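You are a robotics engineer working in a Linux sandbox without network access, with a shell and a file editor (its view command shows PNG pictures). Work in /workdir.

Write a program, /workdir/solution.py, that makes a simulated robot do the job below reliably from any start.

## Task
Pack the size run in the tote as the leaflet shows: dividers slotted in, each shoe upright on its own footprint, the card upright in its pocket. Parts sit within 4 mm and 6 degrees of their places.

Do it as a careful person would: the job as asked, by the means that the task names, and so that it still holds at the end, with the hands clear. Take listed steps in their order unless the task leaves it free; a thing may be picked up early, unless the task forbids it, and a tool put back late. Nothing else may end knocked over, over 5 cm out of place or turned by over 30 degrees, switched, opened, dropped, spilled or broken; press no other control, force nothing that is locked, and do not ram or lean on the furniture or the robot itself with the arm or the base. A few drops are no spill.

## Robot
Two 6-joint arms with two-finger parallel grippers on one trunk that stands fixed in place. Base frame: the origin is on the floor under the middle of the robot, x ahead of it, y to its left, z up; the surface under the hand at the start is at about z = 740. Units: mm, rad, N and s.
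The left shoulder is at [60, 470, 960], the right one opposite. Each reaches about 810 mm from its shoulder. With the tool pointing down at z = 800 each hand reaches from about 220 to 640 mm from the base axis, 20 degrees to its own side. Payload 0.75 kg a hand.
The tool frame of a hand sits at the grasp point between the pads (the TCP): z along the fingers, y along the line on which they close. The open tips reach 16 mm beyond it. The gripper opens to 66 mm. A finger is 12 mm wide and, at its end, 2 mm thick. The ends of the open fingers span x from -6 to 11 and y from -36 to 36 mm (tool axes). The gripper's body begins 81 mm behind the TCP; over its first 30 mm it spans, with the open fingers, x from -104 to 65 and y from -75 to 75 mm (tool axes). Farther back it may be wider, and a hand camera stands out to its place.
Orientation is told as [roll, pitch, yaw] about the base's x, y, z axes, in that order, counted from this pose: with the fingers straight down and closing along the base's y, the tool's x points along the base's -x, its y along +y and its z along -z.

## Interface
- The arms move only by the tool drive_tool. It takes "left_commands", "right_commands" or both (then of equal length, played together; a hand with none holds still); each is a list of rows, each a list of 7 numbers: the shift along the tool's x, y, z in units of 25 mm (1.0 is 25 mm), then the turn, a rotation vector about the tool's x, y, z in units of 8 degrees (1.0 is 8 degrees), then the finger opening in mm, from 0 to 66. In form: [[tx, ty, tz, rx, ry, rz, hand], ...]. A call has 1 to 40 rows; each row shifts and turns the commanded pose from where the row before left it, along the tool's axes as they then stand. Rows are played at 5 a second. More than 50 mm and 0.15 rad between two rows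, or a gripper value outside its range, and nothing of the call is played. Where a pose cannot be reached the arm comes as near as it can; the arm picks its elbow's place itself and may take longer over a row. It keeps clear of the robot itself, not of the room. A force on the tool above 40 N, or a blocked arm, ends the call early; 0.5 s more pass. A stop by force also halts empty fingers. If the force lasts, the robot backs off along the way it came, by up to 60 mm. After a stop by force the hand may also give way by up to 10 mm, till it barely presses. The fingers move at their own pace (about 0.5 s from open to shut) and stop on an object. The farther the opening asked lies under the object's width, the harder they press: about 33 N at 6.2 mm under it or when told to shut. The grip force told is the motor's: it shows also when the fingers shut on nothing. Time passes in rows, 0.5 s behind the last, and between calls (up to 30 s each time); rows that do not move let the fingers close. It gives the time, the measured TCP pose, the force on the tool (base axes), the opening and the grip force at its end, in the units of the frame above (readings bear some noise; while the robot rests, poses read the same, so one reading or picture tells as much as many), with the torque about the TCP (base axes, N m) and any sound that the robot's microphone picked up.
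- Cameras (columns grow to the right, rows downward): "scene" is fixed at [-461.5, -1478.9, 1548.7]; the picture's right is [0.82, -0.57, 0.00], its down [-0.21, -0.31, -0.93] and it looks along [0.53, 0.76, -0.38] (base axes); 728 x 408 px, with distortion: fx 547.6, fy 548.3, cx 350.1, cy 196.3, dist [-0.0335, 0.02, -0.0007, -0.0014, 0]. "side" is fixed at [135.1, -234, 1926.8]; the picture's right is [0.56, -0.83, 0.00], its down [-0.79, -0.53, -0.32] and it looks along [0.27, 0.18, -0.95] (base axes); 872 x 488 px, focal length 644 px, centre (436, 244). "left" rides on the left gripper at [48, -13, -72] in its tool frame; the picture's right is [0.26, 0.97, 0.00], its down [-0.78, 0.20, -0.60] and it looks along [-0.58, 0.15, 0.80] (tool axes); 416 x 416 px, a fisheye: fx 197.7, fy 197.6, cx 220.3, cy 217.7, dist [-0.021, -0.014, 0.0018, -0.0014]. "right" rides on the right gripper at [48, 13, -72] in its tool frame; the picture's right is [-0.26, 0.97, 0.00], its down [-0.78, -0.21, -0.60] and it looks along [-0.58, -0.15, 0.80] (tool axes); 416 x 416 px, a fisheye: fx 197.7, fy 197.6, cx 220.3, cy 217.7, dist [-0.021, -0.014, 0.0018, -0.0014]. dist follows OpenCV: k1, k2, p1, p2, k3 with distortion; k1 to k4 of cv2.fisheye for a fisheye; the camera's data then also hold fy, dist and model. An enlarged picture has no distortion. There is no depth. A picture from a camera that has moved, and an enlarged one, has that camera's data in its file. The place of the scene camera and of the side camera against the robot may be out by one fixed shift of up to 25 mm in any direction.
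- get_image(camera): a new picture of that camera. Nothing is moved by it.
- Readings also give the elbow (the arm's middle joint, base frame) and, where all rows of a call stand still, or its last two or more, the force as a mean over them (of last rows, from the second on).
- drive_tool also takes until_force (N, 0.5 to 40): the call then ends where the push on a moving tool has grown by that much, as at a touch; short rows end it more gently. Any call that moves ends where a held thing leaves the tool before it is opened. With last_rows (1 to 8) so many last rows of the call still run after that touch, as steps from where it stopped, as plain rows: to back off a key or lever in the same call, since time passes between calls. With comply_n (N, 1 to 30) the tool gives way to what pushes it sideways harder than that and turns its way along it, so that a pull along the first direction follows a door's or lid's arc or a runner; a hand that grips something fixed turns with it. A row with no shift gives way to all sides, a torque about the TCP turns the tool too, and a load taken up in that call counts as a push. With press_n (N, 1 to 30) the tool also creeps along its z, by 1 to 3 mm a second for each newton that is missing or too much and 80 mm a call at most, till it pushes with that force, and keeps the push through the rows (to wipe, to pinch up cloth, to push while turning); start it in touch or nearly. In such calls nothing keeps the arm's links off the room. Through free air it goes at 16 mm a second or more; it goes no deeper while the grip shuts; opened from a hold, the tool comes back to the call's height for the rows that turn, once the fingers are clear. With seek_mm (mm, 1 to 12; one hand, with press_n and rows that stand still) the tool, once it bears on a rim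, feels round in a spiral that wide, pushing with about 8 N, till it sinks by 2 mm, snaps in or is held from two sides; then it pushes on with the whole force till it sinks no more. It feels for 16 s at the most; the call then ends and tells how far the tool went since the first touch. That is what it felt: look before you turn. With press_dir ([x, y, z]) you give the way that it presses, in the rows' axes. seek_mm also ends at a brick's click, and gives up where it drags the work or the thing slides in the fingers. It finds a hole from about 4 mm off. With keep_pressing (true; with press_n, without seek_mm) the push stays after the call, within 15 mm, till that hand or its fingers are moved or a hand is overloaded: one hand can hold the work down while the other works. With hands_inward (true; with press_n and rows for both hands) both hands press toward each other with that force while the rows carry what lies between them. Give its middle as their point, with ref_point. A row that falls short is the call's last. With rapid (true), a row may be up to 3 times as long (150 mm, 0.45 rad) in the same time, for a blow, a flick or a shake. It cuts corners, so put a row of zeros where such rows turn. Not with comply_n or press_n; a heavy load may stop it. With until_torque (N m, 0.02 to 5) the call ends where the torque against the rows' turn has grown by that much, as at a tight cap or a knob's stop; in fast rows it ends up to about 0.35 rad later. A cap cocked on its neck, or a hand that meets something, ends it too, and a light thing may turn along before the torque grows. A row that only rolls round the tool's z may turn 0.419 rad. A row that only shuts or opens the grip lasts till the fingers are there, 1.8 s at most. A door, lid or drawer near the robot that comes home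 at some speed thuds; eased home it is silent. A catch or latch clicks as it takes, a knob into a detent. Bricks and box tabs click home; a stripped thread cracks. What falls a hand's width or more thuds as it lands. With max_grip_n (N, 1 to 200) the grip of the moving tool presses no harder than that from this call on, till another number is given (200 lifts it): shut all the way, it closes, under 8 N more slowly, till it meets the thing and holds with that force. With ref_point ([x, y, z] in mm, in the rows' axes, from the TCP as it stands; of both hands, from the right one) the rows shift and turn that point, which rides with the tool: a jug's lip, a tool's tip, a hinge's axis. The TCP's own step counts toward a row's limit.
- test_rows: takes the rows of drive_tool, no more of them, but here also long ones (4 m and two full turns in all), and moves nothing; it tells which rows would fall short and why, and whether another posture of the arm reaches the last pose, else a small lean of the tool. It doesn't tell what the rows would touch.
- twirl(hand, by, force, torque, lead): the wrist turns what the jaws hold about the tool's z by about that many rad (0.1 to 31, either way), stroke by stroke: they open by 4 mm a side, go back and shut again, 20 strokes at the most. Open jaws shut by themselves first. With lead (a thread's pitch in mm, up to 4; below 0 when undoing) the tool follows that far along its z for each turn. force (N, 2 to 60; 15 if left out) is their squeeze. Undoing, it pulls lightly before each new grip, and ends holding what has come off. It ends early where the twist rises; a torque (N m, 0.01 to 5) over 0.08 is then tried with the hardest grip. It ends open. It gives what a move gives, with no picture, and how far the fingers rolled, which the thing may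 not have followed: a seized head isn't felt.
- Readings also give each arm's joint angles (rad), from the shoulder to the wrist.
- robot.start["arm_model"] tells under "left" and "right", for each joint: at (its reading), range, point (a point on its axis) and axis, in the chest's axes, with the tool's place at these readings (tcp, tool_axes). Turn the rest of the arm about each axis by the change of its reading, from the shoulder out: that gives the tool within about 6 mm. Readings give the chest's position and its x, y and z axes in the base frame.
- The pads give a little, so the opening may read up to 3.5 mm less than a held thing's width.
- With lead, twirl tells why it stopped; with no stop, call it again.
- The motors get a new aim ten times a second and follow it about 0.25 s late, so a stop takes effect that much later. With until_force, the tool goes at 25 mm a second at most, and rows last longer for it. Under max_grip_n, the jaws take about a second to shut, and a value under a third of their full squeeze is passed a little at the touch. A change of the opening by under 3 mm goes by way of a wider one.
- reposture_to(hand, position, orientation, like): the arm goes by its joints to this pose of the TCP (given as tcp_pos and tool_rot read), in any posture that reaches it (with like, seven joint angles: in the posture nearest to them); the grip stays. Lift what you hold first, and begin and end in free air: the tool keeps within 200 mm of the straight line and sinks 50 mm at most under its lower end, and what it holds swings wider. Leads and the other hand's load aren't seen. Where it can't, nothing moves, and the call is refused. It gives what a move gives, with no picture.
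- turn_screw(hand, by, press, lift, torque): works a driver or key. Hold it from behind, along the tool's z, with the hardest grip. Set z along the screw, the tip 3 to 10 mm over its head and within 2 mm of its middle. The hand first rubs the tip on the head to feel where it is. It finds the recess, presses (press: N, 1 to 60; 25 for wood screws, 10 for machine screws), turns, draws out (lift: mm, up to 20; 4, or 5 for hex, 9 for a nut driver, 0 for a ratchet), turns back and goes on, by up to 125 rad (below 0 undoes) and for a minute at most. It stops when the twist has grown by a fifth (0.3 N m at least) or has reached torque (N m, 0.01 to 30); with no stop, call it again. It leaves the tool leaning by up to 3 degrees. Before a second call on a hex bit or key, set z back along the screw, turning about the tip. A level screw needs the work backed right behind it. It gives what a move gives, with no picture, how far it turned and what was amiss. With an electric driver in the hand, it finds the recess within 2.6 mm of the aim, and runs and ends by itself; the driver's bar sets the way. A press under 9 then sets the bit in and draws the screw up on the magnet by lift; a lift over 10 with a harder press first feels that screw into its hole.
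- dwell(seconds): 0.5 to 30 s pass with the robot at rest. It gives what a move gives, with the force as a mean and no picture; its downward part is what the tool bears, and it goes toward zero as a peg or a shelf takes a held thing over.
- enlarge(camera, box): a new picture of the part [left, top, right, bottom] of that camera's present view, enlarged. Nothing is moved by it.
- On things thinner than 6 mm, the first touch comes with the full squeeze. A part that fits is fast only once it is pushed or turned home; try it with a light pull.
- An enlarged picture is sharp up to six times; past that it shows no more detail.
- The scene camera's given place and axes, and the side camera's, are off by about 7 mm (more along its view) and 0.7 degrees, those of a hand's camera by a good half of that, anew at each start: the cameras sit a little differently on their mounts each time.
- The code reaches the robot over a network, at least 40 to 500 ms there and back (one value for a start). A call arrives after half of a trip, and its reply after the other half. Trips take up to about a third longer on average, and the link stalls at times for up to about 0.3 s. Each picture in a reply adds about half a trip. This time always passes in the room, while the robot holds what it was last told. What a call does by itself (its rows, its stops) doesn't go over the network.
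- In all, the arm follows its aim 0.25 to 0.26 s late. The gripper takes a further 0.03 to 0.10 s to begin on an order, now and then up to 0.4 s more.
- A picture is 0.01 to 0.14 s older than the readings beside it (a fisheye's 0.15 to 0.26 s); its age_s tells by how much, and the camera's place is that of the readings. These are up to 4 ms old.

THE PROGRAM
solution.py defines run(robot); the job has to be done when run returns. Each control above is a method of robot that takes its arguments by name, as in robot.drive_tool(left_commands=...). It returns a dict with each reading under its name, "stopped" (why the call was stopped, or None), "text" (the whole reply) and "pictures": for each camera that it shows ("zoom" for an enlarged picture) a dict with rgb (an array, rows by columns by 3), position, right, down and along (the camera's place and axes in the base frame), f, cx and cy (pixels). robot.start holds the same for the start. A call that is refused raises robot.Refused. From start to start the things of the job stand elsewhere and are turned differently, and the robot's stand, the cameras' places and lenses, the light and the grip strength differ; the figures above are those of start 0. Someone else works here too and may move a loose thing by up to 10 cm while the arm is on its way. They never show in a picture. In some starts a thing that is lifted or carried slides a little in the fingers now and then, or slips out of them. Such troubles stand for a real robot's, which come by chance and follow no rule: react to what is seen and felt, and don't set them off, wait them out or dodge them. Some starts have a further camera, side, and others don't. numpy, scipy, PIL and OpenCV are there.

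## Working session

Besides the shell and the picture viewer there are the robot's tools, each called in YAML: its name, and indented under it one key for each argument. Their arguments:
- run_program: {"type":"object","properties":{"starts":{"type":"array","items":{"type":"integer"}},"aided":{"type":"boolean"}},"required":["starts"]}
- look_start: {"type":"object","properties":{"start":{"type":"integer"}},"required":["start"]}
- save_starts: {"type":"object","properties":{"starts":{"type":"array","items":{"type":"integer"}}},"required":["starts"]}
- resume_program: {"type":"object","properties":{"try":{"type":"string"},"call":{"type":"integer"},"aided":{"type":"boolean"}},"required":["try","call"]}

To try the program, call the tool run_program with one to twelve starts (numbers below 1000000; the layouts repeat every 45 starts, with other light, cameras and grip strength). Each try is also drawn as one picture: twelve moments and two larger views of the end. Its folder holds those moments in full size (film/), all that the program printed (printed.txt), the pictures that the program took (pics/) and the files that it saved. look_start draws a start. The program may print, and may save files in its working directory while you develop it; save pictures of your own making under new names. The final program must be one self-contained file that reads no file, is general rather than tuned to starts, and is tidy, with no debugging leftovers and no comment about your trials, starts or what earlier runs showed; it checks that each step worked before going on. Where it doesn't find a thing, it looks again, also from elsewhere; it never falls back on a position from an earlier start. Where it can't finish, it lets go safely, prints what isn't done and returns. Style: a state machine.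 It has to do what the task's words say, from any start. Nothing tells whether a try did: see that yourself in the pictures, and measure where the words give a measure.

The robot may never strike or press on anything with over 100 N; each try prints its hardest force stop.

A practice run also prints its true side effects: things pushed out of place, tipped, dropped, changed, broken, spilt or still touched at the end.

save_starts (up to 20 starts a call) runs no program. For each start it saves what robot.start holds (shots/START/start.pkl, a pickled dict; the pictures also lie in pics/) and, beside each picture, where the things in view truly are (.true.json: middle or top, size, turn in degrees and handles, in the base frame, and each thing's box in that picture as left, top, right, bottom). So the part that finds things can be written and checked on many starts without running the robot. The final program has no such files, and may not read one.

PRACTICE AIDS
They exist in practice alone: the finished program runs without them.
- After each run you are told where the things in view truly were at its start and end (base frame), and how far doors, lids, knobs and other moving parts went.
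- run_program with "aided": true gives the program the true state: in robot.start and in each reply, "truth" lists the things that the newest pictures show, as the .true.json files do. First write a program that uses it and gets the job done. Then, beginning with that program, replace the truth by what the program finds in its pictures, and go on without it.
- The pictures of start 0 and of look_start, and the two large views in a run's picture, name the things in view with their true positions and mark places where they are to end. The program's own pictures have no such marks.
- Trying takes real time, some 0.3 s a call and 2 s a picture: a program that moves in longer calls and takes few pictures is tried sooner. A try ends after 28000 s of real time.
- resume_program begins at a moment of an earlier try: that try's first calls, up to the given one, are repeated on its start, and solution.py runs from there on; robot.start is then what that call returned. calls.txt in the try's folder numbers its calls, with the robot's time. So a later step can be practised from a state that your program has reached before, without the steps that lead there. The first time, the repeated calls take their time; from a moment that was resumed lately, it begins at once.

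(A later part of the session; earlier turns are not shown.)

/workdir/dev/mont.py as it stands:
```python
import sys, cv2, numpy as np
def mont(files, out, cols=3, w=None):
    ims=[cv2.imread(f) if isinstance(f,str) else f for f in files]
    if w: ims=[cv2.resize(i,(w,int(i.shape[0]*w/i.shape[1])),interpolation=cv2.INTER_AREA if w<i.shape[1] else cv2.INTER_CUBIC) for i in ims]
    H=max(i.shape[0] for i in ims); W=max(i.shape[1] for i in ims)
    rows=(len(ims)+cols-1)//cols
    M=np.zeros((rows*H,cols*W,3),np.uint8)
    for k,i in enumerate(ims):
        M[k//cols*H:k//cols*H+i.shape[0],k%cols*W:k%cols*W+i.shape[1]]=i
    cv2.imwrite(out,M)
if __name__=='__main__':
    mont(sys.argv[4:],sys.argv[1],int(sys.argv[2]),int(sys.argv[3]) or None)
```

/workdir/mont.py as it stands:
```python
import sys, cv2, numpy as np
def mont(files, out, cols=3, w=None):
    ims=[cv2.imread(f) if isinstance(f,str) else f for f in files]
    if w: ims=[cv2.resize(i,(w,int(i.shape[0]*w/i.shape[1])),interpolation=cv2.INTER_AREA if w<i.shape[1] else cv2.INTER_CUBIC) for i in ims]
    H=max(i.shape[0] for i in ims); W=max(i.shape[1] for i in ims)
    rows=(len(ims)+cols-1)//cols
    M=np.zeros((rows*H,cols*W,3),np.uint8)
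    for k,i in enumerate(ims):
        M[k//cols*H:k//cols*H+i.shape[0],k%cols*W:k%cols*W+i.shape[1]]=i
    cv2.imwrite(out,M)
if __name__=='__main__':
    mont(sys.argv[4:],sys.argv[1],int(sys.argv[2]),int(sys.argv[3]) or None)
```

View /workdir/tmp/a.png

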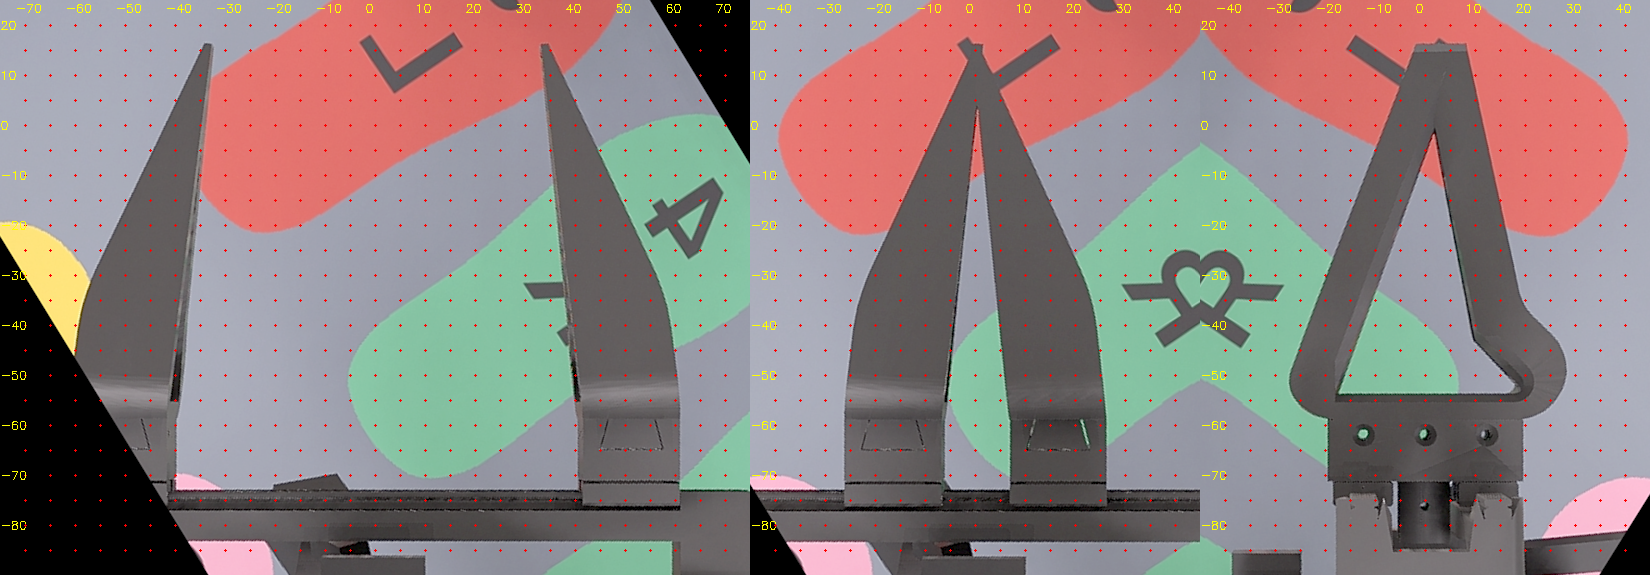

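View /workdir/tmp/b.png

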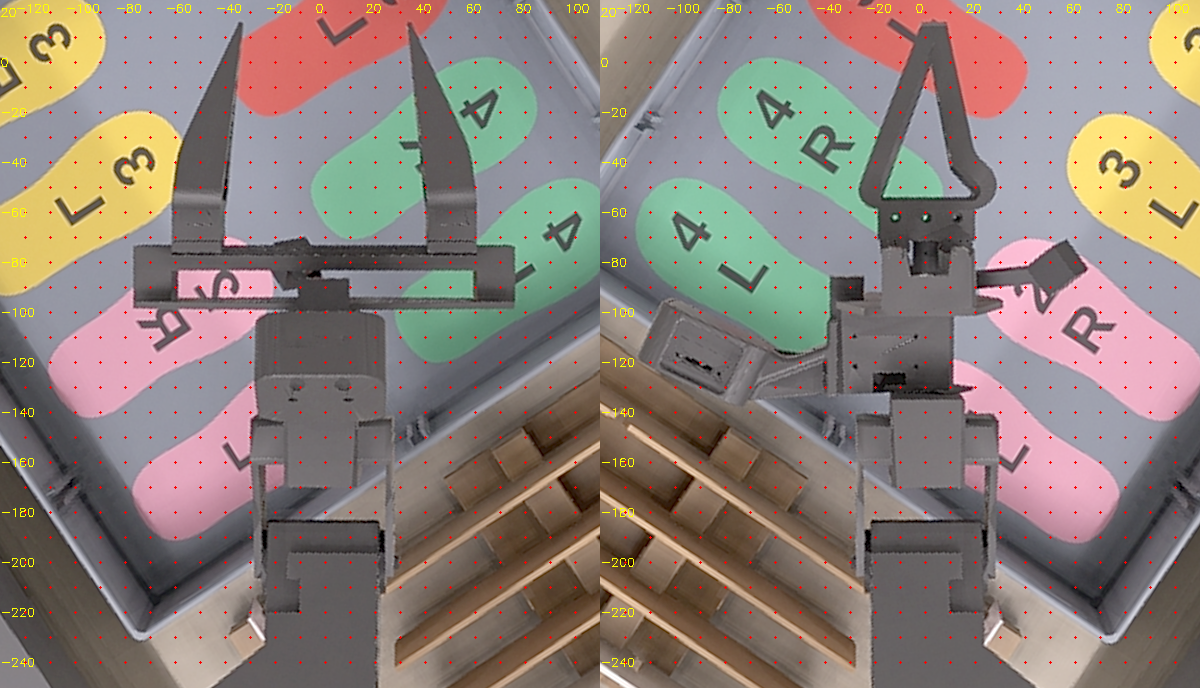

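```bash
cd /workdir
mkdir -p dev/src; cat > dev/src/10_geom.py <<'E'
"""Packs the size run: three long dividers, the cross divider, eight shoes, the card.

Everything is measured with the two hand cameras by fitting models of the parts to the
pictures. The tote serves as the calibration target for both arms. Lengths are in mm,
angles in rad, and poses are 4 x 4 matrices in the base frame.
"""
import itertools

import cv2
import numpy as np
from scipy.interpolate import CubicSpline
from scipy.optimize import least_squares
from scipy.spatial.transform import Rotation

DEG = np.pi / 180


# ---------------------------------------------------------------- poses

def frame(rotation=np.eye(3), position=(0, 0, 0)):
    pose = np.eye(4)
    pose[:3, :3], pose[:3, 3] = rotation, position
    return pose


def shift(x=0.0, y=0.0, z=0.0):
    return frame(position=(x, y, z))


def turn_x(angle):
    c, s = np.cos(angle), np.sin(angle)
    return np.array([[1, 0, 0, 0], [0, c, -s, 0], [0, s, c, 0], [0, 0, 0, 1]])


def turn_y(angle):
    c, s = np.cos(angle), np.sin(angle)
    return np.array([[c, 0, s, 0], [0, 1, 0, 0], [-s, 0, c, 0], [0, 0, 0, 1]])


def turn_z(angle):
    c, s = np.cos(angle), np.sin(angle)
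    return np.array([[c, -s, 0, 0], [s, c, 0, 0], [0, 0, 1, 0], [0, 0, 0, 1]])


def inverse(pose):
    return frame(pose[:3, :3].T, -pose[:3, :3].T @ pose[:3, 3])


def from_vector(vector):
    """The pose given by a shift and a rotation vector."""
    return frame(cv2.Rodrigues(np.array(vector[3:6], float))[0], vector[:3])


def to_vector(pose):
    return np.r_[pose[:3, 3], Rotation.from_matrix(pose[:3, :3]).as_rotvec()]


def apply(pose, points):
    return np.asarray(points, float) @ pose[:3, :3].T + pose[:3, 3]


def unit(vectors):
    return vectors / (np.linalg.norm(vectors, axis=-1, keepdims=True) + 1e-12)


def heading(pose):
    return np.arctan2(pose[1, 0], pose[0, 0])


def lean(pose):
    return np.arccos(np.clip(pose[2, 2], -1, 1))


def wrap(angle):
    return (angle + np.pi) % (2 * np.pi) - np.pi


def spread(mm, degrees):
    """Standard deviations of a pose; either argument is one number or three."""
    return np.r_[np.ones(3) * mm, np.ones(3) * degrees * DEG]


E
cat > dev/src/20_mesh.py <<'E'
# ---------------------------------------------------------------- meshes

# Materials, the most distinctive first.
PINK, YELLOW, GREEN, RED, BROWN, BLUE, CARD, BLACK, WHITE, BEIGE, ANY = range(11)
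MATERIALS = 10


class Mesh:
    """Triangles, wound anticlockwise as seen from outside, with a material each."""

    def __init__(self, points, faces, materials):
        self.points, self.faces = np.array(points, float), np.array(faces)
        self.materials = np.broadcast_to(materials, len(self.faces))
        shared = {}
        for index, face in enumerate(self.faces.tolist()):
            for a, b in zip(face, face[1:] + face[:1]):
                shared.setdefault((min(a, b), max(a, b)), []).append(index)
        self.edges = np.array(list(shared))
        self.sides = np.array([(pair[0], pair[-1]) for pair in shared.values()])

    def __add__(self, other):
        return Mesh(np.vstack([self.points, other.points]),
                    np.vstack([self.faces, other.faces + len(self.points)]),
                    np.r_[self.materials, other.materials])

    def moved(self, matrix):
        faces = self.faces if np.linalg.det(matrix) > 0 else self.faces[:, ::-1]
        return Mesh(apply(matrix, self.points), faces, self.materials)


def joined(meshes):
    return sum(meshes[1:], meshes[0])


def loft(rings, material):
    """A closed skin over rings that run anticlockwise as seen from beyond the last one.

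    material is one for all, or a function of the ring and the place on it.
    """
    rings = np.array(rings, float)
    count, n = rings.shape[:2]
    paint = material if callable(material) else lambda ring, place: material
    faces, materials = [], []
    for i, j in itertools.product(range(count - 1), range(n)):
        a, b = i * n + j, i * n + (j + 1) % n
        faces += [(a, b, b + n), (a, b + n, a + n)]
        materials += [paint(i, j)] * 2
    for j in range(n):
        k, top = (j + 1) % n, (count - 1) * n
        faces += [(count * n, k, j), (count * n + 1, top + j, top + k)]
        materials += [paint(0, j), paint(count - 1, j)]
    return Mesh(np.vstack([*rings, rings[0].mean(0), rings[-1].mean(0)]), faces, materials)


def stack(layers, material):
    """A solid through rectangles (x0, x1, y0, y1, z), lowest first."""
    return loft([[(x0, y0, z), (x1, y0, z), (x1, y1, z), (x0, y1, z)]
                 for x0, x1, y0, y1, z in layers], material)


def box(x0, x1, y0, y1, z0, z1, material):
    return stack([(x0, x1, y0, y1, z0), (x0, x1, y0, y1, z1)], material)


MIRROR = np.diag([1.0, -1.0, 1.0, 1.0])


class Body:
    """A mesh at a pose."""

    def __init__(self, mesh, pose=None):
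        self.mesh, self.pose = mesh, pose


E
cat > dev/src/40_vision.py <<'E'
# ---------------------------------------------------------------- pictures

# Per material: mean and standard deviation of log(R/G), log(B/G) and log(brightness).
COLOURS = np.array([
    [0.52, 0.20, 5.0, 0.16, 0.10, 0.6],
    [0.20, -1.20, 5.0, 0.10, 0.26, 0.6],
    [-0.65, -0.32, 4.8, 0.22, 0.12, 0.6],
    [1.10, -0.10, 5.0, 0.22, 0.12, 0.6],
    [0.36, -0.46, 4.5, 0.08, 0.11, 0.6],
    [-0.07, 0.14, 4.5, 0.05, 0.06, 0.45],
    [0.14, 0.05, 5.2, 0.05, 0.05, 0.35],
    [0.00, 0.00, 3.3, 0.12, 0.12, 0.35],
    [0.03, -0.03, 5.1, 0.045, 0.055, 0.45],
    [0.13, -0.19, 4.9, 0.06, 0.07, 0.5]])


def log_colour(rgb):
    logs = np.log(rgb + 6)
    return np.stack([logs[..., 0] - logs[..., 1], logs[..., 2] - logs[..., 1], logs.max(-1)], -1)


def grey_balance(rgb):
    """Channel gains that make the palest parts of a picture neutral."""
    pixels = cv2.GaussianBlur(rgb.astype(np.float32), (0, 0), 1.5).reshape(-1, 3)
    pixels = pixels[pixels.max(1) < 250]
    pale = np.median(pixels[pixels.min(1) >= np.percentile(pixels.min(1), 92)], 0) + 1
    return pale[1] / pale * np.float32([1.02, 1, 0.98])


class View:
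    """A picture, its lens and the pose of its camera."""

    def __init__(self, picture, pose, gains):
        self.pose = pose
        self.f = picture["f"]
        self.focal = np.array([self.f, picture.get("fy", self.f)])
        self.centre = np.array([picture["cx"], picture["cy"]])
        self.fisheye = picture["dist"] if picture.get("model") == "fisheye" else None
        self.rgb = picture["rgb"].astype(np.float32) * np.float32(gains)
        self.size = np.array(self.rgb.shape[1::-1])
        colour = log_colour(cv2.GaussianBlur(self.rgb, (0, 0), 0.6))
        table = COLOURS.astype(np.float32)
        distance = (((colour[:, :, None] - table[:, :3]) / table[:, 3:]) ** 2).sum(-1)
        odds = (1 + distance / 12) ** -7.5 / table[:, 3:].prod(1) ** 0.5
        self.shares = odds / odds.sum(-1, keepdims=True)
        self.covers = []

    def pixels(self, rays):
        """Where rays, given in the camera's axes, meet the picture."""
        if self.fisheye is None:
            scale = 1 / np.maximum(rays[..., 2], 1e-6)
        else:
            across = np.hypot(rays[..., 0], rays[..., 1]) + 1e-9
            angle = np.minimum(np.arctan2(across, rays[..., 2]), 1.3)
            scale = angle * np.polyval(np.r_[self.fisheye[::-1], 1], angle ** 2) / across
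        return rays[..., :2] * scale[..., None] * self.focal + self.centre

    def shows(self, rays):
        pixels = self.pixels(rays)
        inside = ((pixels > 1) & (pixels < self.size - 2)).all(-1)
        return inside & (unit(rays)[..., 2] > np.cos(61 * DEG))

    def share(self, rays, materials):
        """How surely the picture has these materials along these rays."""
        pixels = np.clip(np.rint(self.pixels(rays)), 0, self.size - 1).astype(int)
        return self.shares[pixels[..., 1], pixels[..., 0], materials]

    def colours(self, rays):
        pixels = np.clip(self.pixels(rays), -1, 9999).astype(np.float32)
        return cv2.remap(self.rgb, pixels[..., 0], pixels[..., 1], cv2.INTER_CUBIC)

    def local(self, body):
        return apply(inverse(self.pose) @ body.pose, body.mesh.points)

    def cast(self, rays, bodies):
        """Per unit ray: the distance, the material and the index of the first body met."""
        depth = np.full(len(rays), np.inf)
        material, owner = np.full(len(rays), ANY), np.full(len(rays), -1)
        for index, body in enumerate(bodies):
            points = self.local(body)
            middle = unit(unit(points).mean(0))
            width = (unit(points) @ middle).min()
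            near = np.flatnonzero(rays @ middle >= (width if width > 0 else -1))
            a, b, c = points[body.mesh.faces.T]
            normals = np.cross(b - a, c - a)
            height = (normals * a).sum(1)
            front = np.flatnonzero(height < -1e-9)
            if not len(near) or not len(front):
                continue
            inside = np.ones((len(near), len(front)), bool)
            for p, q in ((a, b), (b, c), (c, a)):
                inside &= rays[near] @ np.cross(p[front], q[front]).T <= 0
            ray, face = np.nonzero(inside)
            ray, face = near[ray], front[face]
            far = height[face] / (rays[ray] * normals[face]).sum(1)
            order = np.argsort(-far)
            order = order[far[order] < depth[ray[order]]]
            ray = ray[order]
            depth[ray], material[ray], owner[ray] = far[order], body.mesh.materials[face[order]], index
        return depth, material, owner

    def outline(self, body, others):
        """Points on the visible borders between the body's materials and what lies beside them.

        Returns the points and the directions across the border, in the camera's axes, and the
        materials behind and ahead of it; the one behind is the more distinctive.
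        """
        mesh, points = body.mesh, self.local(body)
        a, b, c = points[mesh.faces.T]
        front = (np.cross(b - a, c - a) * a).sum(1) < 0
        one, two = mesh.sides.T
        painted = front[one] & (mesh.materials[one] != mesh.materials[two])
        start, end = points[mesh.edges[(front[one] != front[two]) | painted].T]
        counts = np.ceil(np.linalg.norm(unit(start) - unit(end), axis=1) * self.f / 4).astype(int)
        edge = np.repeat(np.arange(len(counts)), counts)
        part = ((np.arange(len(edge)) - (np.cumsum(counts) - counts)[edge] + 0.5) / counts[edge])[:, None]
        start, end = start[edge], end[edge]
        first = (1 - part) / np.linalg.norm(start, axis=1, keepdims=True)
        second = part / np.linalg.norm(end, axis=1, keepdims=True)
        points, across = (first * start + second * end) / (first + second), unit(np.cross(start, end))
        keep = self.shows(points)
        points, across = points[keep], across[keep]

        probes = unit(points)[:, None] + across[:, None] * np.array([-2.5, -0.3, 0.3, 2.5])[:, None] / self.f
        bodies = [body] + [other for other in others if other is not body]
        depth, material, owner = (x.reshape(-1, 4) for x in self.cast(unit(probes.reshape(-1, 3)), bodies))
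        distance = np.linalg.norm(points, axis=1)
        keep = (material[:, 0] == material[:, 1]) & (material[:, 2] == material[:, 3])
        keep &= (material[:, 1] != material[:, 2]) & (owner[:, 1:3] == 0).any(1)
        keep &= depth[:, 1:3].max(1) > distance - 1
        keep &= ((owner[:, 1:3] == 0) | (depth[:, 1:3] > distance[:, None] - 1)).all(1)
        keep &= self.shows(probes).all(1)
        covered = self.cast(unit(probes[:, ::3].reshape(-1, 3)), self.covers)[0].reshape(-1, 2).min(1)
        keep &= covered > distance
        flip = np.where(material[:, 1] < material[:, 2], 1, -1)[:, None]
        return points[keep], (across * flip)[keep], material[keep, 1:3].min(1), material[keep, 1:3].max(1)

    def find_borders(self, points, across, material, reach):
        """How far along across, in pixels, each material ends, and whether it was seen to."""
        steps = np.arange(-reach - 2.75, reach + 3, 0.5)
        rays = unit(points)[:, None] + across[:, None] * steps[:, None] / self.f
        total = np.pad(np.cumsum(self.share(rays, material[:, None]), 1), ((0, 0), (1, 0)))
        drop = (2 * total[:, 6:-6] - total[:, :-12] - total[:, 12:]) / 6
        places = steps[5:-6] + 0.25
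        best = (drop * (1 - 0.3 * (places / reach) ** 2)).argmax(1)
        rows = np.arange(len(best))
        offset, found = places[best], drop[rows, best] > 0.35

        steps = np.arange(-4, 4.1, 0.5)
        rays = unit(points)[:, None] + across[:, None] * (offset[:, None] + steps)[..., None] / self.f
        colours = self.colours(rays)
        change = unit(colours[:, 12:15].mean(1) - colours[:, 2:5].mean(1))
        slope = np.maximum(((colours[:, 2:] - colours[:, :-2]) * change[:, None]).sum(-1), 1e-3)
        centre = np.zeros(len(best))
        for width in (1.6, 1.2, 1.2):
            weight = slope ** 2 * np.exp(-0.5 * ((steps[1:-1] - centre[:, None]) / width) ** 2)
            centre = weight @ steps[1:-1] / weight.sum(1)
        return offset + centre, found & self.shows(rays).all(1)


class Fit:
    """Moves a rigid group of bodies till their borders lie on those in the views.

    The pose is that of the first body. sigma tells how well it is known beforehand, along the
    axes of pivot; reaches are the search widths in pixels of a hand camera, pass by pass.
    """

    def __init__(self, views, group, others, sigma, reaches=(8, 4, 2, 1.5), pivot=None):
        self.pivot = group[0].pose if pivot is None else pivot
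        self.vector, self.prior = np.zeros(6), np.diag(1 / sigma ** 2)
        others = [other for other in others if not any(other is body for body in group)]
        for reach in reaches:
            copies = [Body(body.mesh, self.motion @ body.pose) for body in group]
            self.expected = 0
            marks = [self.measure(view, body, copies + others, reach) for view in views for body in copies]
            self.solve(*(np.concatenate(column) for column in zip(*marks)))
        self.pose = self.motion @ group[0].pose
        self.quality = self.matched / max(self.expected, 1)
        self.sigma = np.sqrt(np.diag(np.linalg.inv(self.information + self.prior)))

    @property
    def motion(self):
        return self.pivot @ from_vector(self.vector) @ inverse(self.pivot)

    def measure(self, view, body, scene, reach):
        """Border points in the pivot's frame, each with the plane on which it was seen."""
        points, across, material, _ = view.outline(body, scene)
        usable = material < BEIGE
        points, across, material = points[usable], across[usable], material[usable]
        self.expected += len(points)
        reach = np.ceil(reach * max(1.0, view.f / 200))
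        if len(points):
            offset, found = view.find_borders(points, across, material, reach)
            points, across = points[found], (across - unit(points) * offset[:, None] / view.f)[found]
        normals = across @ view.pose[:3, :3].T * view.f / np.linalg.norm(points, axis=1, keepdims=True)
        points = apply(inverse(self.motion @ self.pivot) @ view.pose, points)
        return (points, normals, normals @ view.pose[:3, 3], np.full(len(points), reach),
                np.full(len(points), max(1.0, view.f / 200) ** 0.5))

    def solve(self, points, normals, heights, reach, noise):
        crowding = 1 + len(points) / 60
        for softness in (1.0, 0.5, 0.35, 0.25, 0.25, 0.25):
            pose = self.pivot @ from_vector(self.vector)
            miss = (apply(pose, points) * normals).sum(1) - heights
            slope = np.c_[normals @ self.pivot[:3, :3], np.cross(points, normals @ pose[:3, :3])]
            weight = 1 / (1 + (miss / (softness * reach)) ** 2) ** 2 / (0.3 * noise) ** 2 / crowding
            self.information = slope.T @ (slope * weight[:, None])
            pull = slope.T @ (miss * weight) + self.prior @ self.vector
            self.vector = self.vector - np.linalg.solve(self.information + self.prior, pull)
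        self.matched = int((np.abs(miss) < 1.2 * noise).sum())
        self.closeness = np.exp(-0.5 * (miss / (0.5 * noise)) ** 2).sum() / max(self.expected, 1)


E
python3 - <<'E'
import numpy as np
S=np.load('tmp/S.npy')*79/79.3+[1,0]
print(np.round(S[::2],1).tolist())
E
```

```text
[[-65.2, 0.0], [-60.8, -15.9], [-46.0, -22.6], [-29.9, -22.4], [-14.0, -21.6], [1.9, -23.7], [17.5, -26.9], [33.6, -28.2], [49.5, -25.4], [61.9, -16.0], [66.1, -0.8], [61.4, 14.3], [49.1, 24.5], [33.3, 28.6], [17.1, 28.3], [1.3, 25.9], [-14.6, 23.8], [-30.5, 23.5], [-46.5, 22.9], [-60.9, 15.8]]
```

```bash
cd /workdir; cat > dev/src/30_parts.py <<'E'
# ---------------------------------------------------------------- the parts

TABLE = 740.0
FLOOR, RIM = 4.0, 72.0                      # heights in the tote
HALF_LENGTH, HALF_WIDTH, WALL = 175.5, 164.5, 4.0
CELL_LENGTH, CELL_WIDTH = 169.0, 79.0
BOARD_HEIGHT, RACK_PITCH, STAND_FLOOR = 60.0, 36.0, 6.0
POCKET_FLOOR, POCKET_TOP = 24.0, 60.0
LEFT_FOOTPRINT = [
    (-65.2, 0.0), (-60.8, -15.9), (-46.0, -22.6), (-29.9, -22.4), (-14.0, -21.6), (1.9, -23.7),
    (17.5, -26.9), (33.6, -28.2), (49.5, -25.4), (61.9, -16.0), (66.1, -0.8), (61.4, 14.3),
    (49.1, 24.5), (33.3, 28.6), (17.1, 28.3), (1.3, 25.9), (-14.6, 23.8), (-30.5, 23.5),
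    (-46.5, 22.9), (-60.9, 15.8)]


def cell(index):
    """The middle of a cell's floor in the tote; 0 to 3 is the near row from the left."""
    return shift(CELL_LENGTH * (index // 4 - 0.5), CELL_WIDTH * (1.5 - index % 4), FLOOR)


def tote_mesh():
    def ring(inset, z):
        radius = max(5 - inset, 1)
        return [(np.sign(np.cos(middle)) * (HALF_LENGTH - inset - radius) + radius * np.cos(middle + turn),
                 np.sign(np.sin(middle)) * (HALF_WIDTH - inset - radius) + radius * np.sin(middle + turn), z)
                for middle in np.array([45, 135, 225, 315]) * DEG for turn in np.array([-45, 0, 45]) * DEG]

    profile = [(1.5, 0), (0, 2), (0, RIM - 1.4), (1.4, RIM), (WALL - 1.4, RIM), (WALL, RIM - 1.4), (WALL, FLOOR)]
    parts = [loft([ring(*level) for level in profile], BLUE)]
    x, y = HALF_LENGTH - WALL, HALF_WIDTH - WALL
    for about, side in itertools.product((np.eye(4), turn_z(np.pi)), (-5.1, 2.1)):
        parts.append(box(side, side + 3, y - 5, y, FLOOR, 64, BLUE).moved(about))
        parts += [box(x - 5, x, place + side, place + side + 3, FLOOR, 64, BLUE).moved(about)
                  for place in (-CELL_WIDTH, 0, CELL_WIDTH)]
    wall = -HALF_LENGTH
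    parts.append(box(wall - 6.5, wall, -42, 42, POCKET_FLOOR - 4, POCKET_FLOOR, WHITE))
    parts.append(box(wall - 6.5, wall - 3.7, -42, 42, POCKET_FLOOR, POCKET_FLOOR + 10, WHITE))
    rail = (box(wall - 3.7, wall, 39, 42, POCKET_FLOOR, POCKET_TOP, WHITE)
            + box(wall - 6.5, wall - 3.7, 31, 42, POCKET_FLOOR, POCKET_TOP, WHITE))
    parts += [rail, rail.moved(MIRROR)]
    edge = CubicSpline(np.arange(21), LEFT_FOOTPRINT + LEFT_FOOTPRINT[:1], bc_type="periodic")(np.arange(60) / 3)
    for index in range(8):
        mark = loft([np.c_[edge, np.full(len(edge), z)] for z in (-0.1, 0.02)], index // 2)
        parts.append(mark.moved(cell(index) @ (MIRROR if index % 2 else np.eye(4))))
    return joined(parts)


def long_divider_mesh():
    half = stack([(2.1, 170.5, -1.5, 1.5, 29), (2.1, 170.5, -1.5, 1.5, 55), (5.1, 170.5, -1.5, 1.5, 60)], BROWN)
    return joined([box(-170.5, 170.5, -1.5, 1.5, 0, 29.01, BROWN), half, half.moved(turn_z(np.pi))])


def cross_divider_mesh():
    parts = [box(-159.5, 159.5, -1.5, 1.5, 30.99, 60, WHITE)]
    for x0, x1, funnel in ((2.1, CELL_WIDTH - 2.1, 3), (CELL_WIDTH + 2.1, 159.5, 0)):
        tooth = stack([(x0 + 3, x1 - funnel, -1.5, 1.5, 0), (x0, x1, -1.5, 1.5, 5), (x0, x1, -1.5, 1.5, 31)], WHITE)
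        parts += [tooth, tooth.moved(turn_z(np.pi))]
    return joined(parts)


def rack_mesh():
    parts = [box(-100, 100, -76, 76, 0, STAND_FLOOR, BROWN)]
    for x, index in itertools.product((-60, 60), range(-2, 3)):
        y0, y1 = np.clip(index * RACK_PITCH + np.array([-15.5, 15.5]), -76, 76)
        parts.append(box(x - 10, x + 10, y0, y1, STAND_FLOOR, 24, BROWN))
    return joined(parts)


TOTE, LONG_DIVIDER, CROSS_DIVIDER, RACK = tote_mesh(), long_divider_mesh(), cross_divider_mesh(), rack_mesh()
SIZE_CARD = box(-37, 37, -0.9, 0.9, 0, BOARD_HEIGHT, CARD)
CARD_STAND = joined([box(-30, 30, -20, 20, 0, STAND_FLOOR, BROWN), box(-30, 30, 2, 20, 0, 22, BROWN),
                     box(-30, 30, -20, -2, 0, 22, BROWN)])

# A finger in the tool's axes, with y counted from half the opening.
FINGER_LAYERS = np.array([(-20, 20, 7.5, 28, -76), (-25, 27, 7.2, 28, -56), (-26, 28, 6.2, 27.5, -46),
                          (-20.7, 18.5, 4.7, 23.5, -32), (-2, 8.5, 0, 1.5, 16)])
FINGER = stack(FINGER_LAYERS, BLACK)


E
cat > dev/dbg.py <<'E'
import sys,glob,pickle,time,os
sys.path.insert(0,'/workdir/dev')
for _f in sorted(glob.glob('/workdir/dev/src/*.py')): exec(compile(open(_f).read(),_f,'exec'))
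from mont import mont
np.set_printoptions(precision=2,suppress=True,linewidth=200)
PAL=np.array([[255,120,190],[255,220,0],[0,200,90],[255,0,0],[140,80,20],[70,90,200],[255,200,255],[0,0,0],[255,255,255],[170,160,130],[90,90,90]],np.uint8)
def picpose(p): return frame(Rotation.from_matrix(np.array([p['right'],p['down'],p['along']]).T).as_matrix(),p['position'])
def overlay(view,bodies,others=(),k=2,reach=2,gamma=.8):
    im=cv2.resize((255*np.clip(view.rgb[...,::-1]/255,0,1)**gamma).astype(np.uint8),None,fx=k,fy=k,interpolation=cv2.INTER_CUBIC)
    for b in bodies:
        P,A,M,_=view.outline(b,list(bodies)+[o for o in others if not any(o is x for x in bodies)])
        u=M<BEIGE; P,A,M=P[u],A[u],M[u]
        if not len(P): continue
        off,found=view.find_borders(P,A,M,reach*max(1,round(view.f/200)))
        for uv,o,f in zip(view.pixels(P),off,found):
            cv2.circle(im,tuple(np.rint(((uv+.5)*k-.5)*16).astype(int)),18,(0,0,255) if not f else (0,255,0) if abs(o)<.8*max(1,view.f/200)**.5 else (255,255,0),-1,cv2.LINE_AA,4)
    return im
def labels(view,k=2): return cv2.resize(PAL[view.shares.argmax(2)][...,::-1],None,fx=k,fy=k,interpolation=cv2.INTER_NEAREST)
E
cat > dev/t1.py <<'E'
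from dbg import *
ims=[];stats={};cols={}
for s in (14,4,5):
    D=pickle.load(open(f'tmp/fitb{s}.pkl','rb')); tote=Body(TOTE,shift(*D['C']))
    for h in ('left','right'):
        O=[o for o in D['out'] if o['cam']==h]; g=grey_balance(O[0]['pic']['rgb']); fl=[]
        for i,o in enumerate(O):
            t=time.time(); v=View(o['pic'],frame(o['fit']['R'],o['fit']['c']),g); t1=time.time()
            f=Fit([v],[tote],[],spread(5,2),reaches=(3,1.5),pivot=v.pose); v.pose=inverse(f.motion)@v.pose; t2=time.time(); o['pose']=v.pose
            P,A,M,M2=v.outline(tote,[]); off,found=v.find_borders(P,A,M,2); X=apply(inverse(tote.pose)@v.pose,P); mm=off*np.linalg.norm(P,axis=1)/v.f
            for x,m,m2,e in zip(X[found],M[found],M2[found],mm[found]):
                key=(int(m),int(m2),int(x[2]>30),'' if m<4 else 'x+' if x[0]>170 else 'x-' if x[0]<-170 else 'y+' if x[1]>0 else 'y-'); stats.setdefault(key,[]).append(e)
            k=found&(M<4); raw=log_colour(v.colours((unit(P)+A*3/v.f)[None])[0]/g); fl.append(np.median(raw[k],0))
            if i in (6,) and s!=14: ims+=[overlay(v,[tote],k=1),labels(v,1)]
        print(s,h,g,'floor',np.mean(fl,0),np.std(fl,0),'time %.2f %.2f'%(t1-t,t2-t1),f.sigma/spread(1,1),f.quality)
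    pickle.dump(D,open(f'tmp/fitb{s}.pkl','wb'))
for k in sorted(stats): print(k,len(stats[k]),np.percentile(stats[k],[16,50,84]))
mont(ims,'tmp/a.png',4)
E
python3 dev/t1.py
```

```text
14 left [1.01 1.   0.95] floor [-0.09  0.18  4.7 ] [0.   0.   0.08] time 0.09 0.07 [0.62 0.5  0.21 0.1  0.1  0.09] 0.9098837209302325
14 right [1.02 1.   0.96] floor [-0.1   0.16  4.62] [0.   0.   0.06] time 0.08 0.07 [0.4  0.53 0.3  0.13 0.08 0.05] 0.8698140200286123
4 left [1.19 1.   0.98] floor [-0.33  0.22  4.65] [0.  0.  0.1] time 0.08 0.07 [0.7  0.65 0.24 0.12 0.13 0.06] 0.8395061728395061
4 right [0.97 1.   1.05] floor [-0.04  0.07  4.58] [0.   0.   0.06] time 0.08 0.05 [0.52 0.57 0.17 0.12 0.11 0.07] 0.8466076696165191
5 left [0.92 1.   1.07] floor [-0.07  0.09  4.75] [0.   0.   0.13] time 0.08 0.10 [0.72 0.64 0.24 0.12 0.13 0.06] 0.7066508313539193
5 right [1. 1. 1.] floor [-0.07  0.1   4.71] [0.   0.   0.13] time 0.08 0.07 [0.52 0.59 0.2  0.12 0.11 0.06] 0.8359486447931527
(0, 5, 0, '') 34361 [-0.12  0.06  0.26]
(0, 5, 1, '') 376 [-0.09  0.49  1.17]
(1, 5, 0, '') 32737 [-0.12  0.05  0.23]
(1, 5, 1, '') 303 [-0.42  0.04  0.49]
(2, 5, 0, '') 27719 [-0.14  0.1   0.35]
(2, 5, 1, '') 55 [0.06 0.48 1.63]
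(3, 5, 0, '') 27345 [-0.33 -0.11  0.08]
(3, 5, 1, '') 59 [-0.53 -0.36 -0.13]
(5, 8, 0, 'x-') 806 [-1.59  0.14  2.49]
(5, 8, 1, 'x-') 981 [-1.31 -0.1   1.94]
(5, 10, 0, 'x+') 64 [-4.64 -0.06  0.28]
(5, 10, 0, 'x-') 2391 [-4.39 -1.14 -0.13]
(5, 10, 0, 'y+') 994 [-2.5  -0.38  0.24]
(5, 10, 0, 'y-') 127 [-6.34 -3.28 -0.01]
(5, 10, 1, 'x+') 6205 [-0.54  0.08  0.75]
(5, 10, 1, 'x-') 4598 [-2.98 -0.49  0.07]
(5, 10, 1, 'y+') 6388 [-2.09  0.18  0.87]
(5, 10, 1, 'y-') 6729 [-0.78 -0.17  0.52]
(8, 10, 0, 'x-') 1406 [-0.83 -0.02  1.  ]
(8, 10, 1, 'x-') 614 [-0.03  0.29  0.82]
```

View /workdir/tmp/a.png

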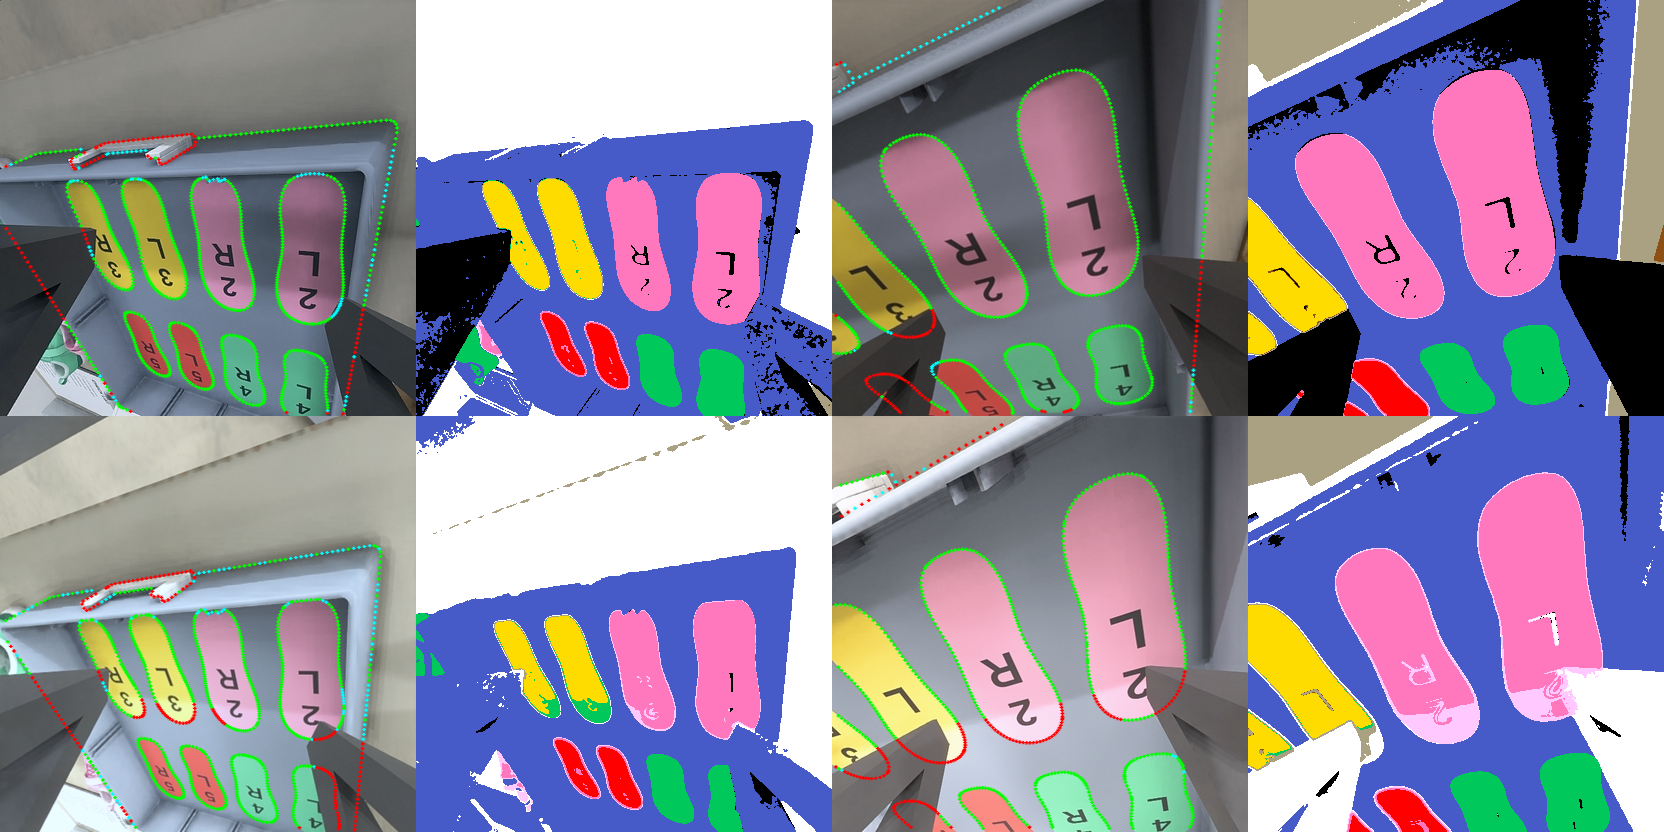

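```bash
cd /workdir; python3 - <<'E'
import re
f='dev/src/40_vision.py'; s=open(f).read()
a=s.index('# Per material: mean'); b=s.index('def grey_balance')
s=s[:a]+'''# Per material: its tint, and how much each part of the tint varies.
TINTS, TINT_SPREADS = np.hsplit(np.float32([
    [0.52, 0.22, 1.00, 0.16, 0.10, 0.12],
    [0.19, -1.15, 1.00, 0.10, 0.28, 0.12],
    [-0.65, -0.30, 0.96, 0.22, 0.12, 0.12],
    [1.10, -0.08, 1.00, 0.22, 0.12, 0.12],
    [0.35, -0.44, 0.90, 0.08, 0.11, 0.12],
    [-0.08, 0.14, 0.92, 0.05, 0.06, 0.09],
    [0.14, 0.07, 1.05, 0.05, 0.05, 0.07],
    [0.00, 0.00, 0.68, 0.12, 0.12, 0.08],
    [0.03, -0.03, 1.04, 0.045, 0.055, 0.09],
    [0.12, -0.17, 0.98, 0.06, 0.07, 0.10]]), 2)


def tint(rgb):
    """log(R/G), log(B/G) and, with a small weight, the log of the brightness."""
    logs = np.log(np.maximum(rgb, 0) + 6)
    return np.stack([logs[..., 0] - logs[..., 1], logs[..., 2] - logs[..., 1], 0.2 * logs.max(-1)], -1)


'''+s[b:]
a=s.index('        colour = log_colour'); b=s.index('    def pixels')
s=s[:a]+'''        self.covers = []

    @functools.cached_property
    def shares(self):
        """Per pixel, how likely each material is."""
        tints = tint(cv2.GaussianBlur(self.rgb, (0, 0), 0.7))
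        distance = (((tints[:, :, None] - TINTS) / TINT_SPREADS) ** 2).sum(-1)
        odds = (1 + distance / 12) ** -7.5 / TINT_SPREADS.prod(1) ** 0.5
        return odds / odds.sum(-1, keepdims=True)

'''+s[b:]
a=s.index('    def find_borders'); b=s.index('        steps = np.arange(-4, 4.1')
s=s[:a]+'''    def find_borders(self, points, across, behind, ahead, reach):
        """How far along across, in pixels, one material gives way to the other, and whether it does."""
        steps = np.arange(-reach - 2.75, reach + 3, 0.5)
        tints = tint(self.colours(unit(points)[:, None] + across[:, None] * steps[:, None] / self.f))
        total = np.pad(np.cumsum(tints, 1), ((0, 0), (1, 0), (0, 0)))
        before, after = (total[:, 6:-6] - total[:, :-12]) / 6, (total[:, 12:] - total[:, 6:-6]) / 6
        base = TINTS[np.minimum(ahead, BEIGE)][:, None]
        contrast = np.linalg.norm(TINTS[behind][:, None] - base, axis=-1)
        direction = unit(TINTS[behind][:, None] - base)
        along = ((before - base) * direction).sum(-1)
        astray = np.linalg.norm(before - base - along[..., None] * direction, axis=-1)
        drop = ((before - after) * direction).sum(-1) / contrast * np.clip(along / contrast / 0.4, 0, 1)
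        drop /= 1 + (astray / (0.13 + 0.2 * np.abs(along))) ** 4
        places = steps[5:-6] + 0.25
        best = (np.tanh(drop) * (1 - 0.3 * (places / reach) ** 2)).argmax(1)
        offset, found = places[best], drop[np.arange(len(best)), best] > 0.22

'''+s[b:]
s=s.replace('''        points, across, material, _ = view.outline(body, scene)
        usable = material < BEIGE
        points, across, material = points[usable], across[usable], material[usable]
''','''        points, across, behind, ahead = view.outline(body, scene)
''').replace('view.find_borders(points, across, material, reach)','view.find_borders(points, across, behind, ahead, reach)')
s=s.replace('''        keep &= self.shows(probes).all(1)
''','''        keep &= self.shows(probes).all(1) & (material[:, 1:3].min(1) < BEIGE)
''')
open(f,'w').write(s)
f='dev/src/10_geom.py'; s=open(f).read(); open(f,'w').write(s.replace('import itertools','import functools\nimport itertools'))
f='dev/dbg.py'; s=open(f).read(); s=s.replace('P,A,M,_=','P,A,M,M2=').replace('        u=M<BEIGE; P,A,M=P[u],A[u],M[u]\n','').replace('(P,A,M,reach','(P,A,M,M2,reach')
s+='''def floor_gains(pic,pose,tote):
    v=View(pic,pose,[1,1,1]); P,A,M,M2=v.outline(tote,[]); off,found=v.find_borders(P,A,M,M2,3); k=found&(M<4)
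    t=np.median(tint(v.colours((unit(P)+A*4/v.f)[None])[0])[k],0); d=np.exp((TINTS[BLUE]-t)*1.06); return np.array([d[0],1,d[1]])
'''
open(f,'w').write(s)
f='dev/t1.py'; s=open(f).read(); s=s.replace('(P,A,M,2)','(P,A,M,M2,2)').replace('log_colour','tint').replace("g=grey_balance(O[0]['pic']['rgb'])","g=floor_gains(O[0]['pic'],O[0]['pose'],tote)").replace("[overlay(v,[tote],k=1),labels(v,1)]","[overlay(v,[tote],k=1)]")
open(f,'w').write(s)
E
python3 dev/t1.py
```

```text
14 left [1.01 1.   0.96] floor [-0.09  0.18  0.94] [0.   0.   0.02] time 0.00 0.08 [0.62 0.51 0.21 0.1  0.1  0.09] 0.8968023255813954
14 right [1.02 1.   0.97] floor [-0.1   0.16  0.92] [0.   0.   0.01] time 0.00 0.07 [0.4  0.52 0.3  0.13 0.08 0.05] 0.8726752503576538
4 left [1.3  1.   0.92] floor [-0.33  0.22  0.93] [0.   0.   0.02] time 0.00 0.08 [0.7  0.64 0.24 0.12 0.13 0.06] 0.8530864197530864
4 right [0.96 1.   1.07] floor [-0.04  0.07  0.92] [0.   0.   0.01] time 0.00 0.06 [0.52 0.56 0.17 0.12 0.11 0.07] 0.8480825958702065
5 left [0.99 1.   1.06] floor [-0.07  0.09  0.95] [0.   0.   0.03] time 0.00 0.09 [0.72 0.64 0.24 0.12 0.13 0.06] 0.7624703087885986
5 right [0.99 1.   1.04] floor [-0.07  0.1   0.94] [0.   0.   0.03] time 0.00 0.07 [0.52 0.58 0.19 0.12 0.11 0.06] 0.8459343794579173
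(0, 5, 0, '') 34416 [-0.12  0.06  0.26]
(0, 5, 1, '') 372 [-0.07  0.46  1.13]
(1, 5, 0, '') 33005 [-0.12  0.05  0.23]
(1, 5, 1, '') 313 [-0.3   0.1   0.64]
(2, 5, 0, '') 27617 [-0.16  0.07  0.31]
(2, 5, 1, '') 55 [0.05 0.45 1.55]
(3, 5, 0, '') 27568 [-0.27 -0.07  0.11]
(3, 5, 1, '') 60 [-0.64 -0.27  0.18]
(5, 8, 0, 'x-') 827 [-0.01  1.7   3.  ]
(5, 8, 1, 'x-') 1615 [-1.28 -0.13  1.68]
(5, 10, 0, 'x+') 67 [-0.64  0.01  0.5 ]
(5, 10, 0, 'x-') 2206 [-3.32 -0.71 -0.09]
(5, 10, 0, 'y+') 1000 [-1.77 -0.26  0.31]
(5, 10, 0, 'y-') 164 [-2.21 -0.12  0.38]
(5, 10, 1, 'x+') 6189 [-0.47  0.1   0.78]
(5, 10, 1, 'x-') 4427 [-2.7  -0.37  0.06]
(5, 10, 1, 'y+') 6342 [-2.02  0.24  0.94]
(5, 10, 1, 'y-') 4991 [-0.82 -0.21  0.54]
(8, 10, 0, 'x-') 2004 [-1.24 -0.23  0.44]
(8, 10, 1, 'x-') 992 [-0.23  0.27  0.81]
```

```bash
cd /workdir; cat > dev/t2.py <<'E'
from dbg import *
data=[];rel=[]
for s in (14,4,5):
    D=pickle.load(open(f'tmp/fitb{s}.pkl','rb')); tote=Body(TOTE,shift(*D['C']))
    for h in ('left','right'):
        O=[o for o in D['out'] if o['cam']==h]; g=floor_gains(O[0]['pic'],O[0]['pose'],tote)
        for i,o in enumerate(O):
            v=View(o['pic'],o['pose'],g)
            P,A,M,M2=v.outline(tote,[]); off,found=v.find_borders(P,A,M,M2,2); T=inverse(tote.pose)@v.pose; X=apply(T,P); d=np.linalg.norm(P,axis=1)[:,None]
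            k=found&(((M<4)&(X[:,2]<5))|((M==5)&(M2==10)&(X[:,2]>68)))
            N=A@T[:3,:3].T*v.f/d; rim=M==5
            n2=unit(v.pixels(unit(P)+A/v.f)-v.pixels(P)); fe=v.fisheye is not None; r=(v.pixels(P)-v.centre)/200
            B=np.c_[N[:,2]*rim,N[:,0]*rim*(X[:,0]>170),N[:,0]*rim*(X[:,0]<-170),N[:,1]*rim*(X[:,1]>160),N[:,1]*rim*(X[:,1]<-160),n2*fe,(n2*r).sum(1)*fe]
            data.append((np.c_[N,np.cross(X,N)][k],B[k],off[k],rim[k],o['tag'],n2[k]))
th=np.zeros(8);W=[1/(1+(d[2]/.5)**2) for d in data]
for it in range(8):
    H=0;b=0
    for i,(A,B,r,rim,_,_) in enumerate(data):
        w=W[i][:,None];Ap=np.linalg.pinv(A*w);Bp=(B-A@(Ap@(B*w)))*w;H=H+Bp.T@Bp;b=b+Bp.T@(r*w[:,0])
    th=np.linalg.solve(H,b);E=[]
    for i,(A,B,r,rim,_,_) in enumerate(data):
        w=W[i][:,None];e=r-B@th;e=e-A@np.linalg.lstsq(A*w,e*w[:,0],rcond=None)[0];W[i]=1/(1+(e/.4)**2);E.append(e)
rim=np.concatenate([d[3] for d in data]);E=np.concatenate(E)
print('rim dz,x+,x-,y+,y-,cx,cy,scale',th,np.percentile(E[rim],[16,50,84]),np.percentile(E[~rim],[16,50,84]))
for i,d in enumerate(data):
    if d[4]=='randzoom':
        p=data[i-1];w=np.r_[W[i-1],W[i]];A=np.vstack([np.c_[p[0],0*p[5]],np.c_[d[0],d[5]]])
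out=[]
for s in (14,4,5):
    D=pickle.load(open(f'tmp/fitb{s}.pkl','rb')); O=D['out']
    for a,b in zip(O,O[1:]):
        if b['tag']=='randzoom':
            v=View(b['pic'],b['pose'],[1,1,1]); X=apply(b['pose'],[0,-60,260]); out.append(v.pixels(apply(inverse(b['pose']),X))-v.pixels(apply(inverse(a['pose']),X)))
print('zoom-fisheye px',np.mean(out,0),np.std(out,0),v.f)
E
python3 dev/t2.py
```

```text
rim dz,x+,x-,y+,y-,cx,cy,scale [ 0.41 -0.32  0.47  0.28  0.71 -0.03  0.04 -0.09] [-1.15 -0.05  0.31] [-0.11  0.02  0.16]
zoom-fisheye px [0.76 0.74] [0.22 0.18] 318.5
```

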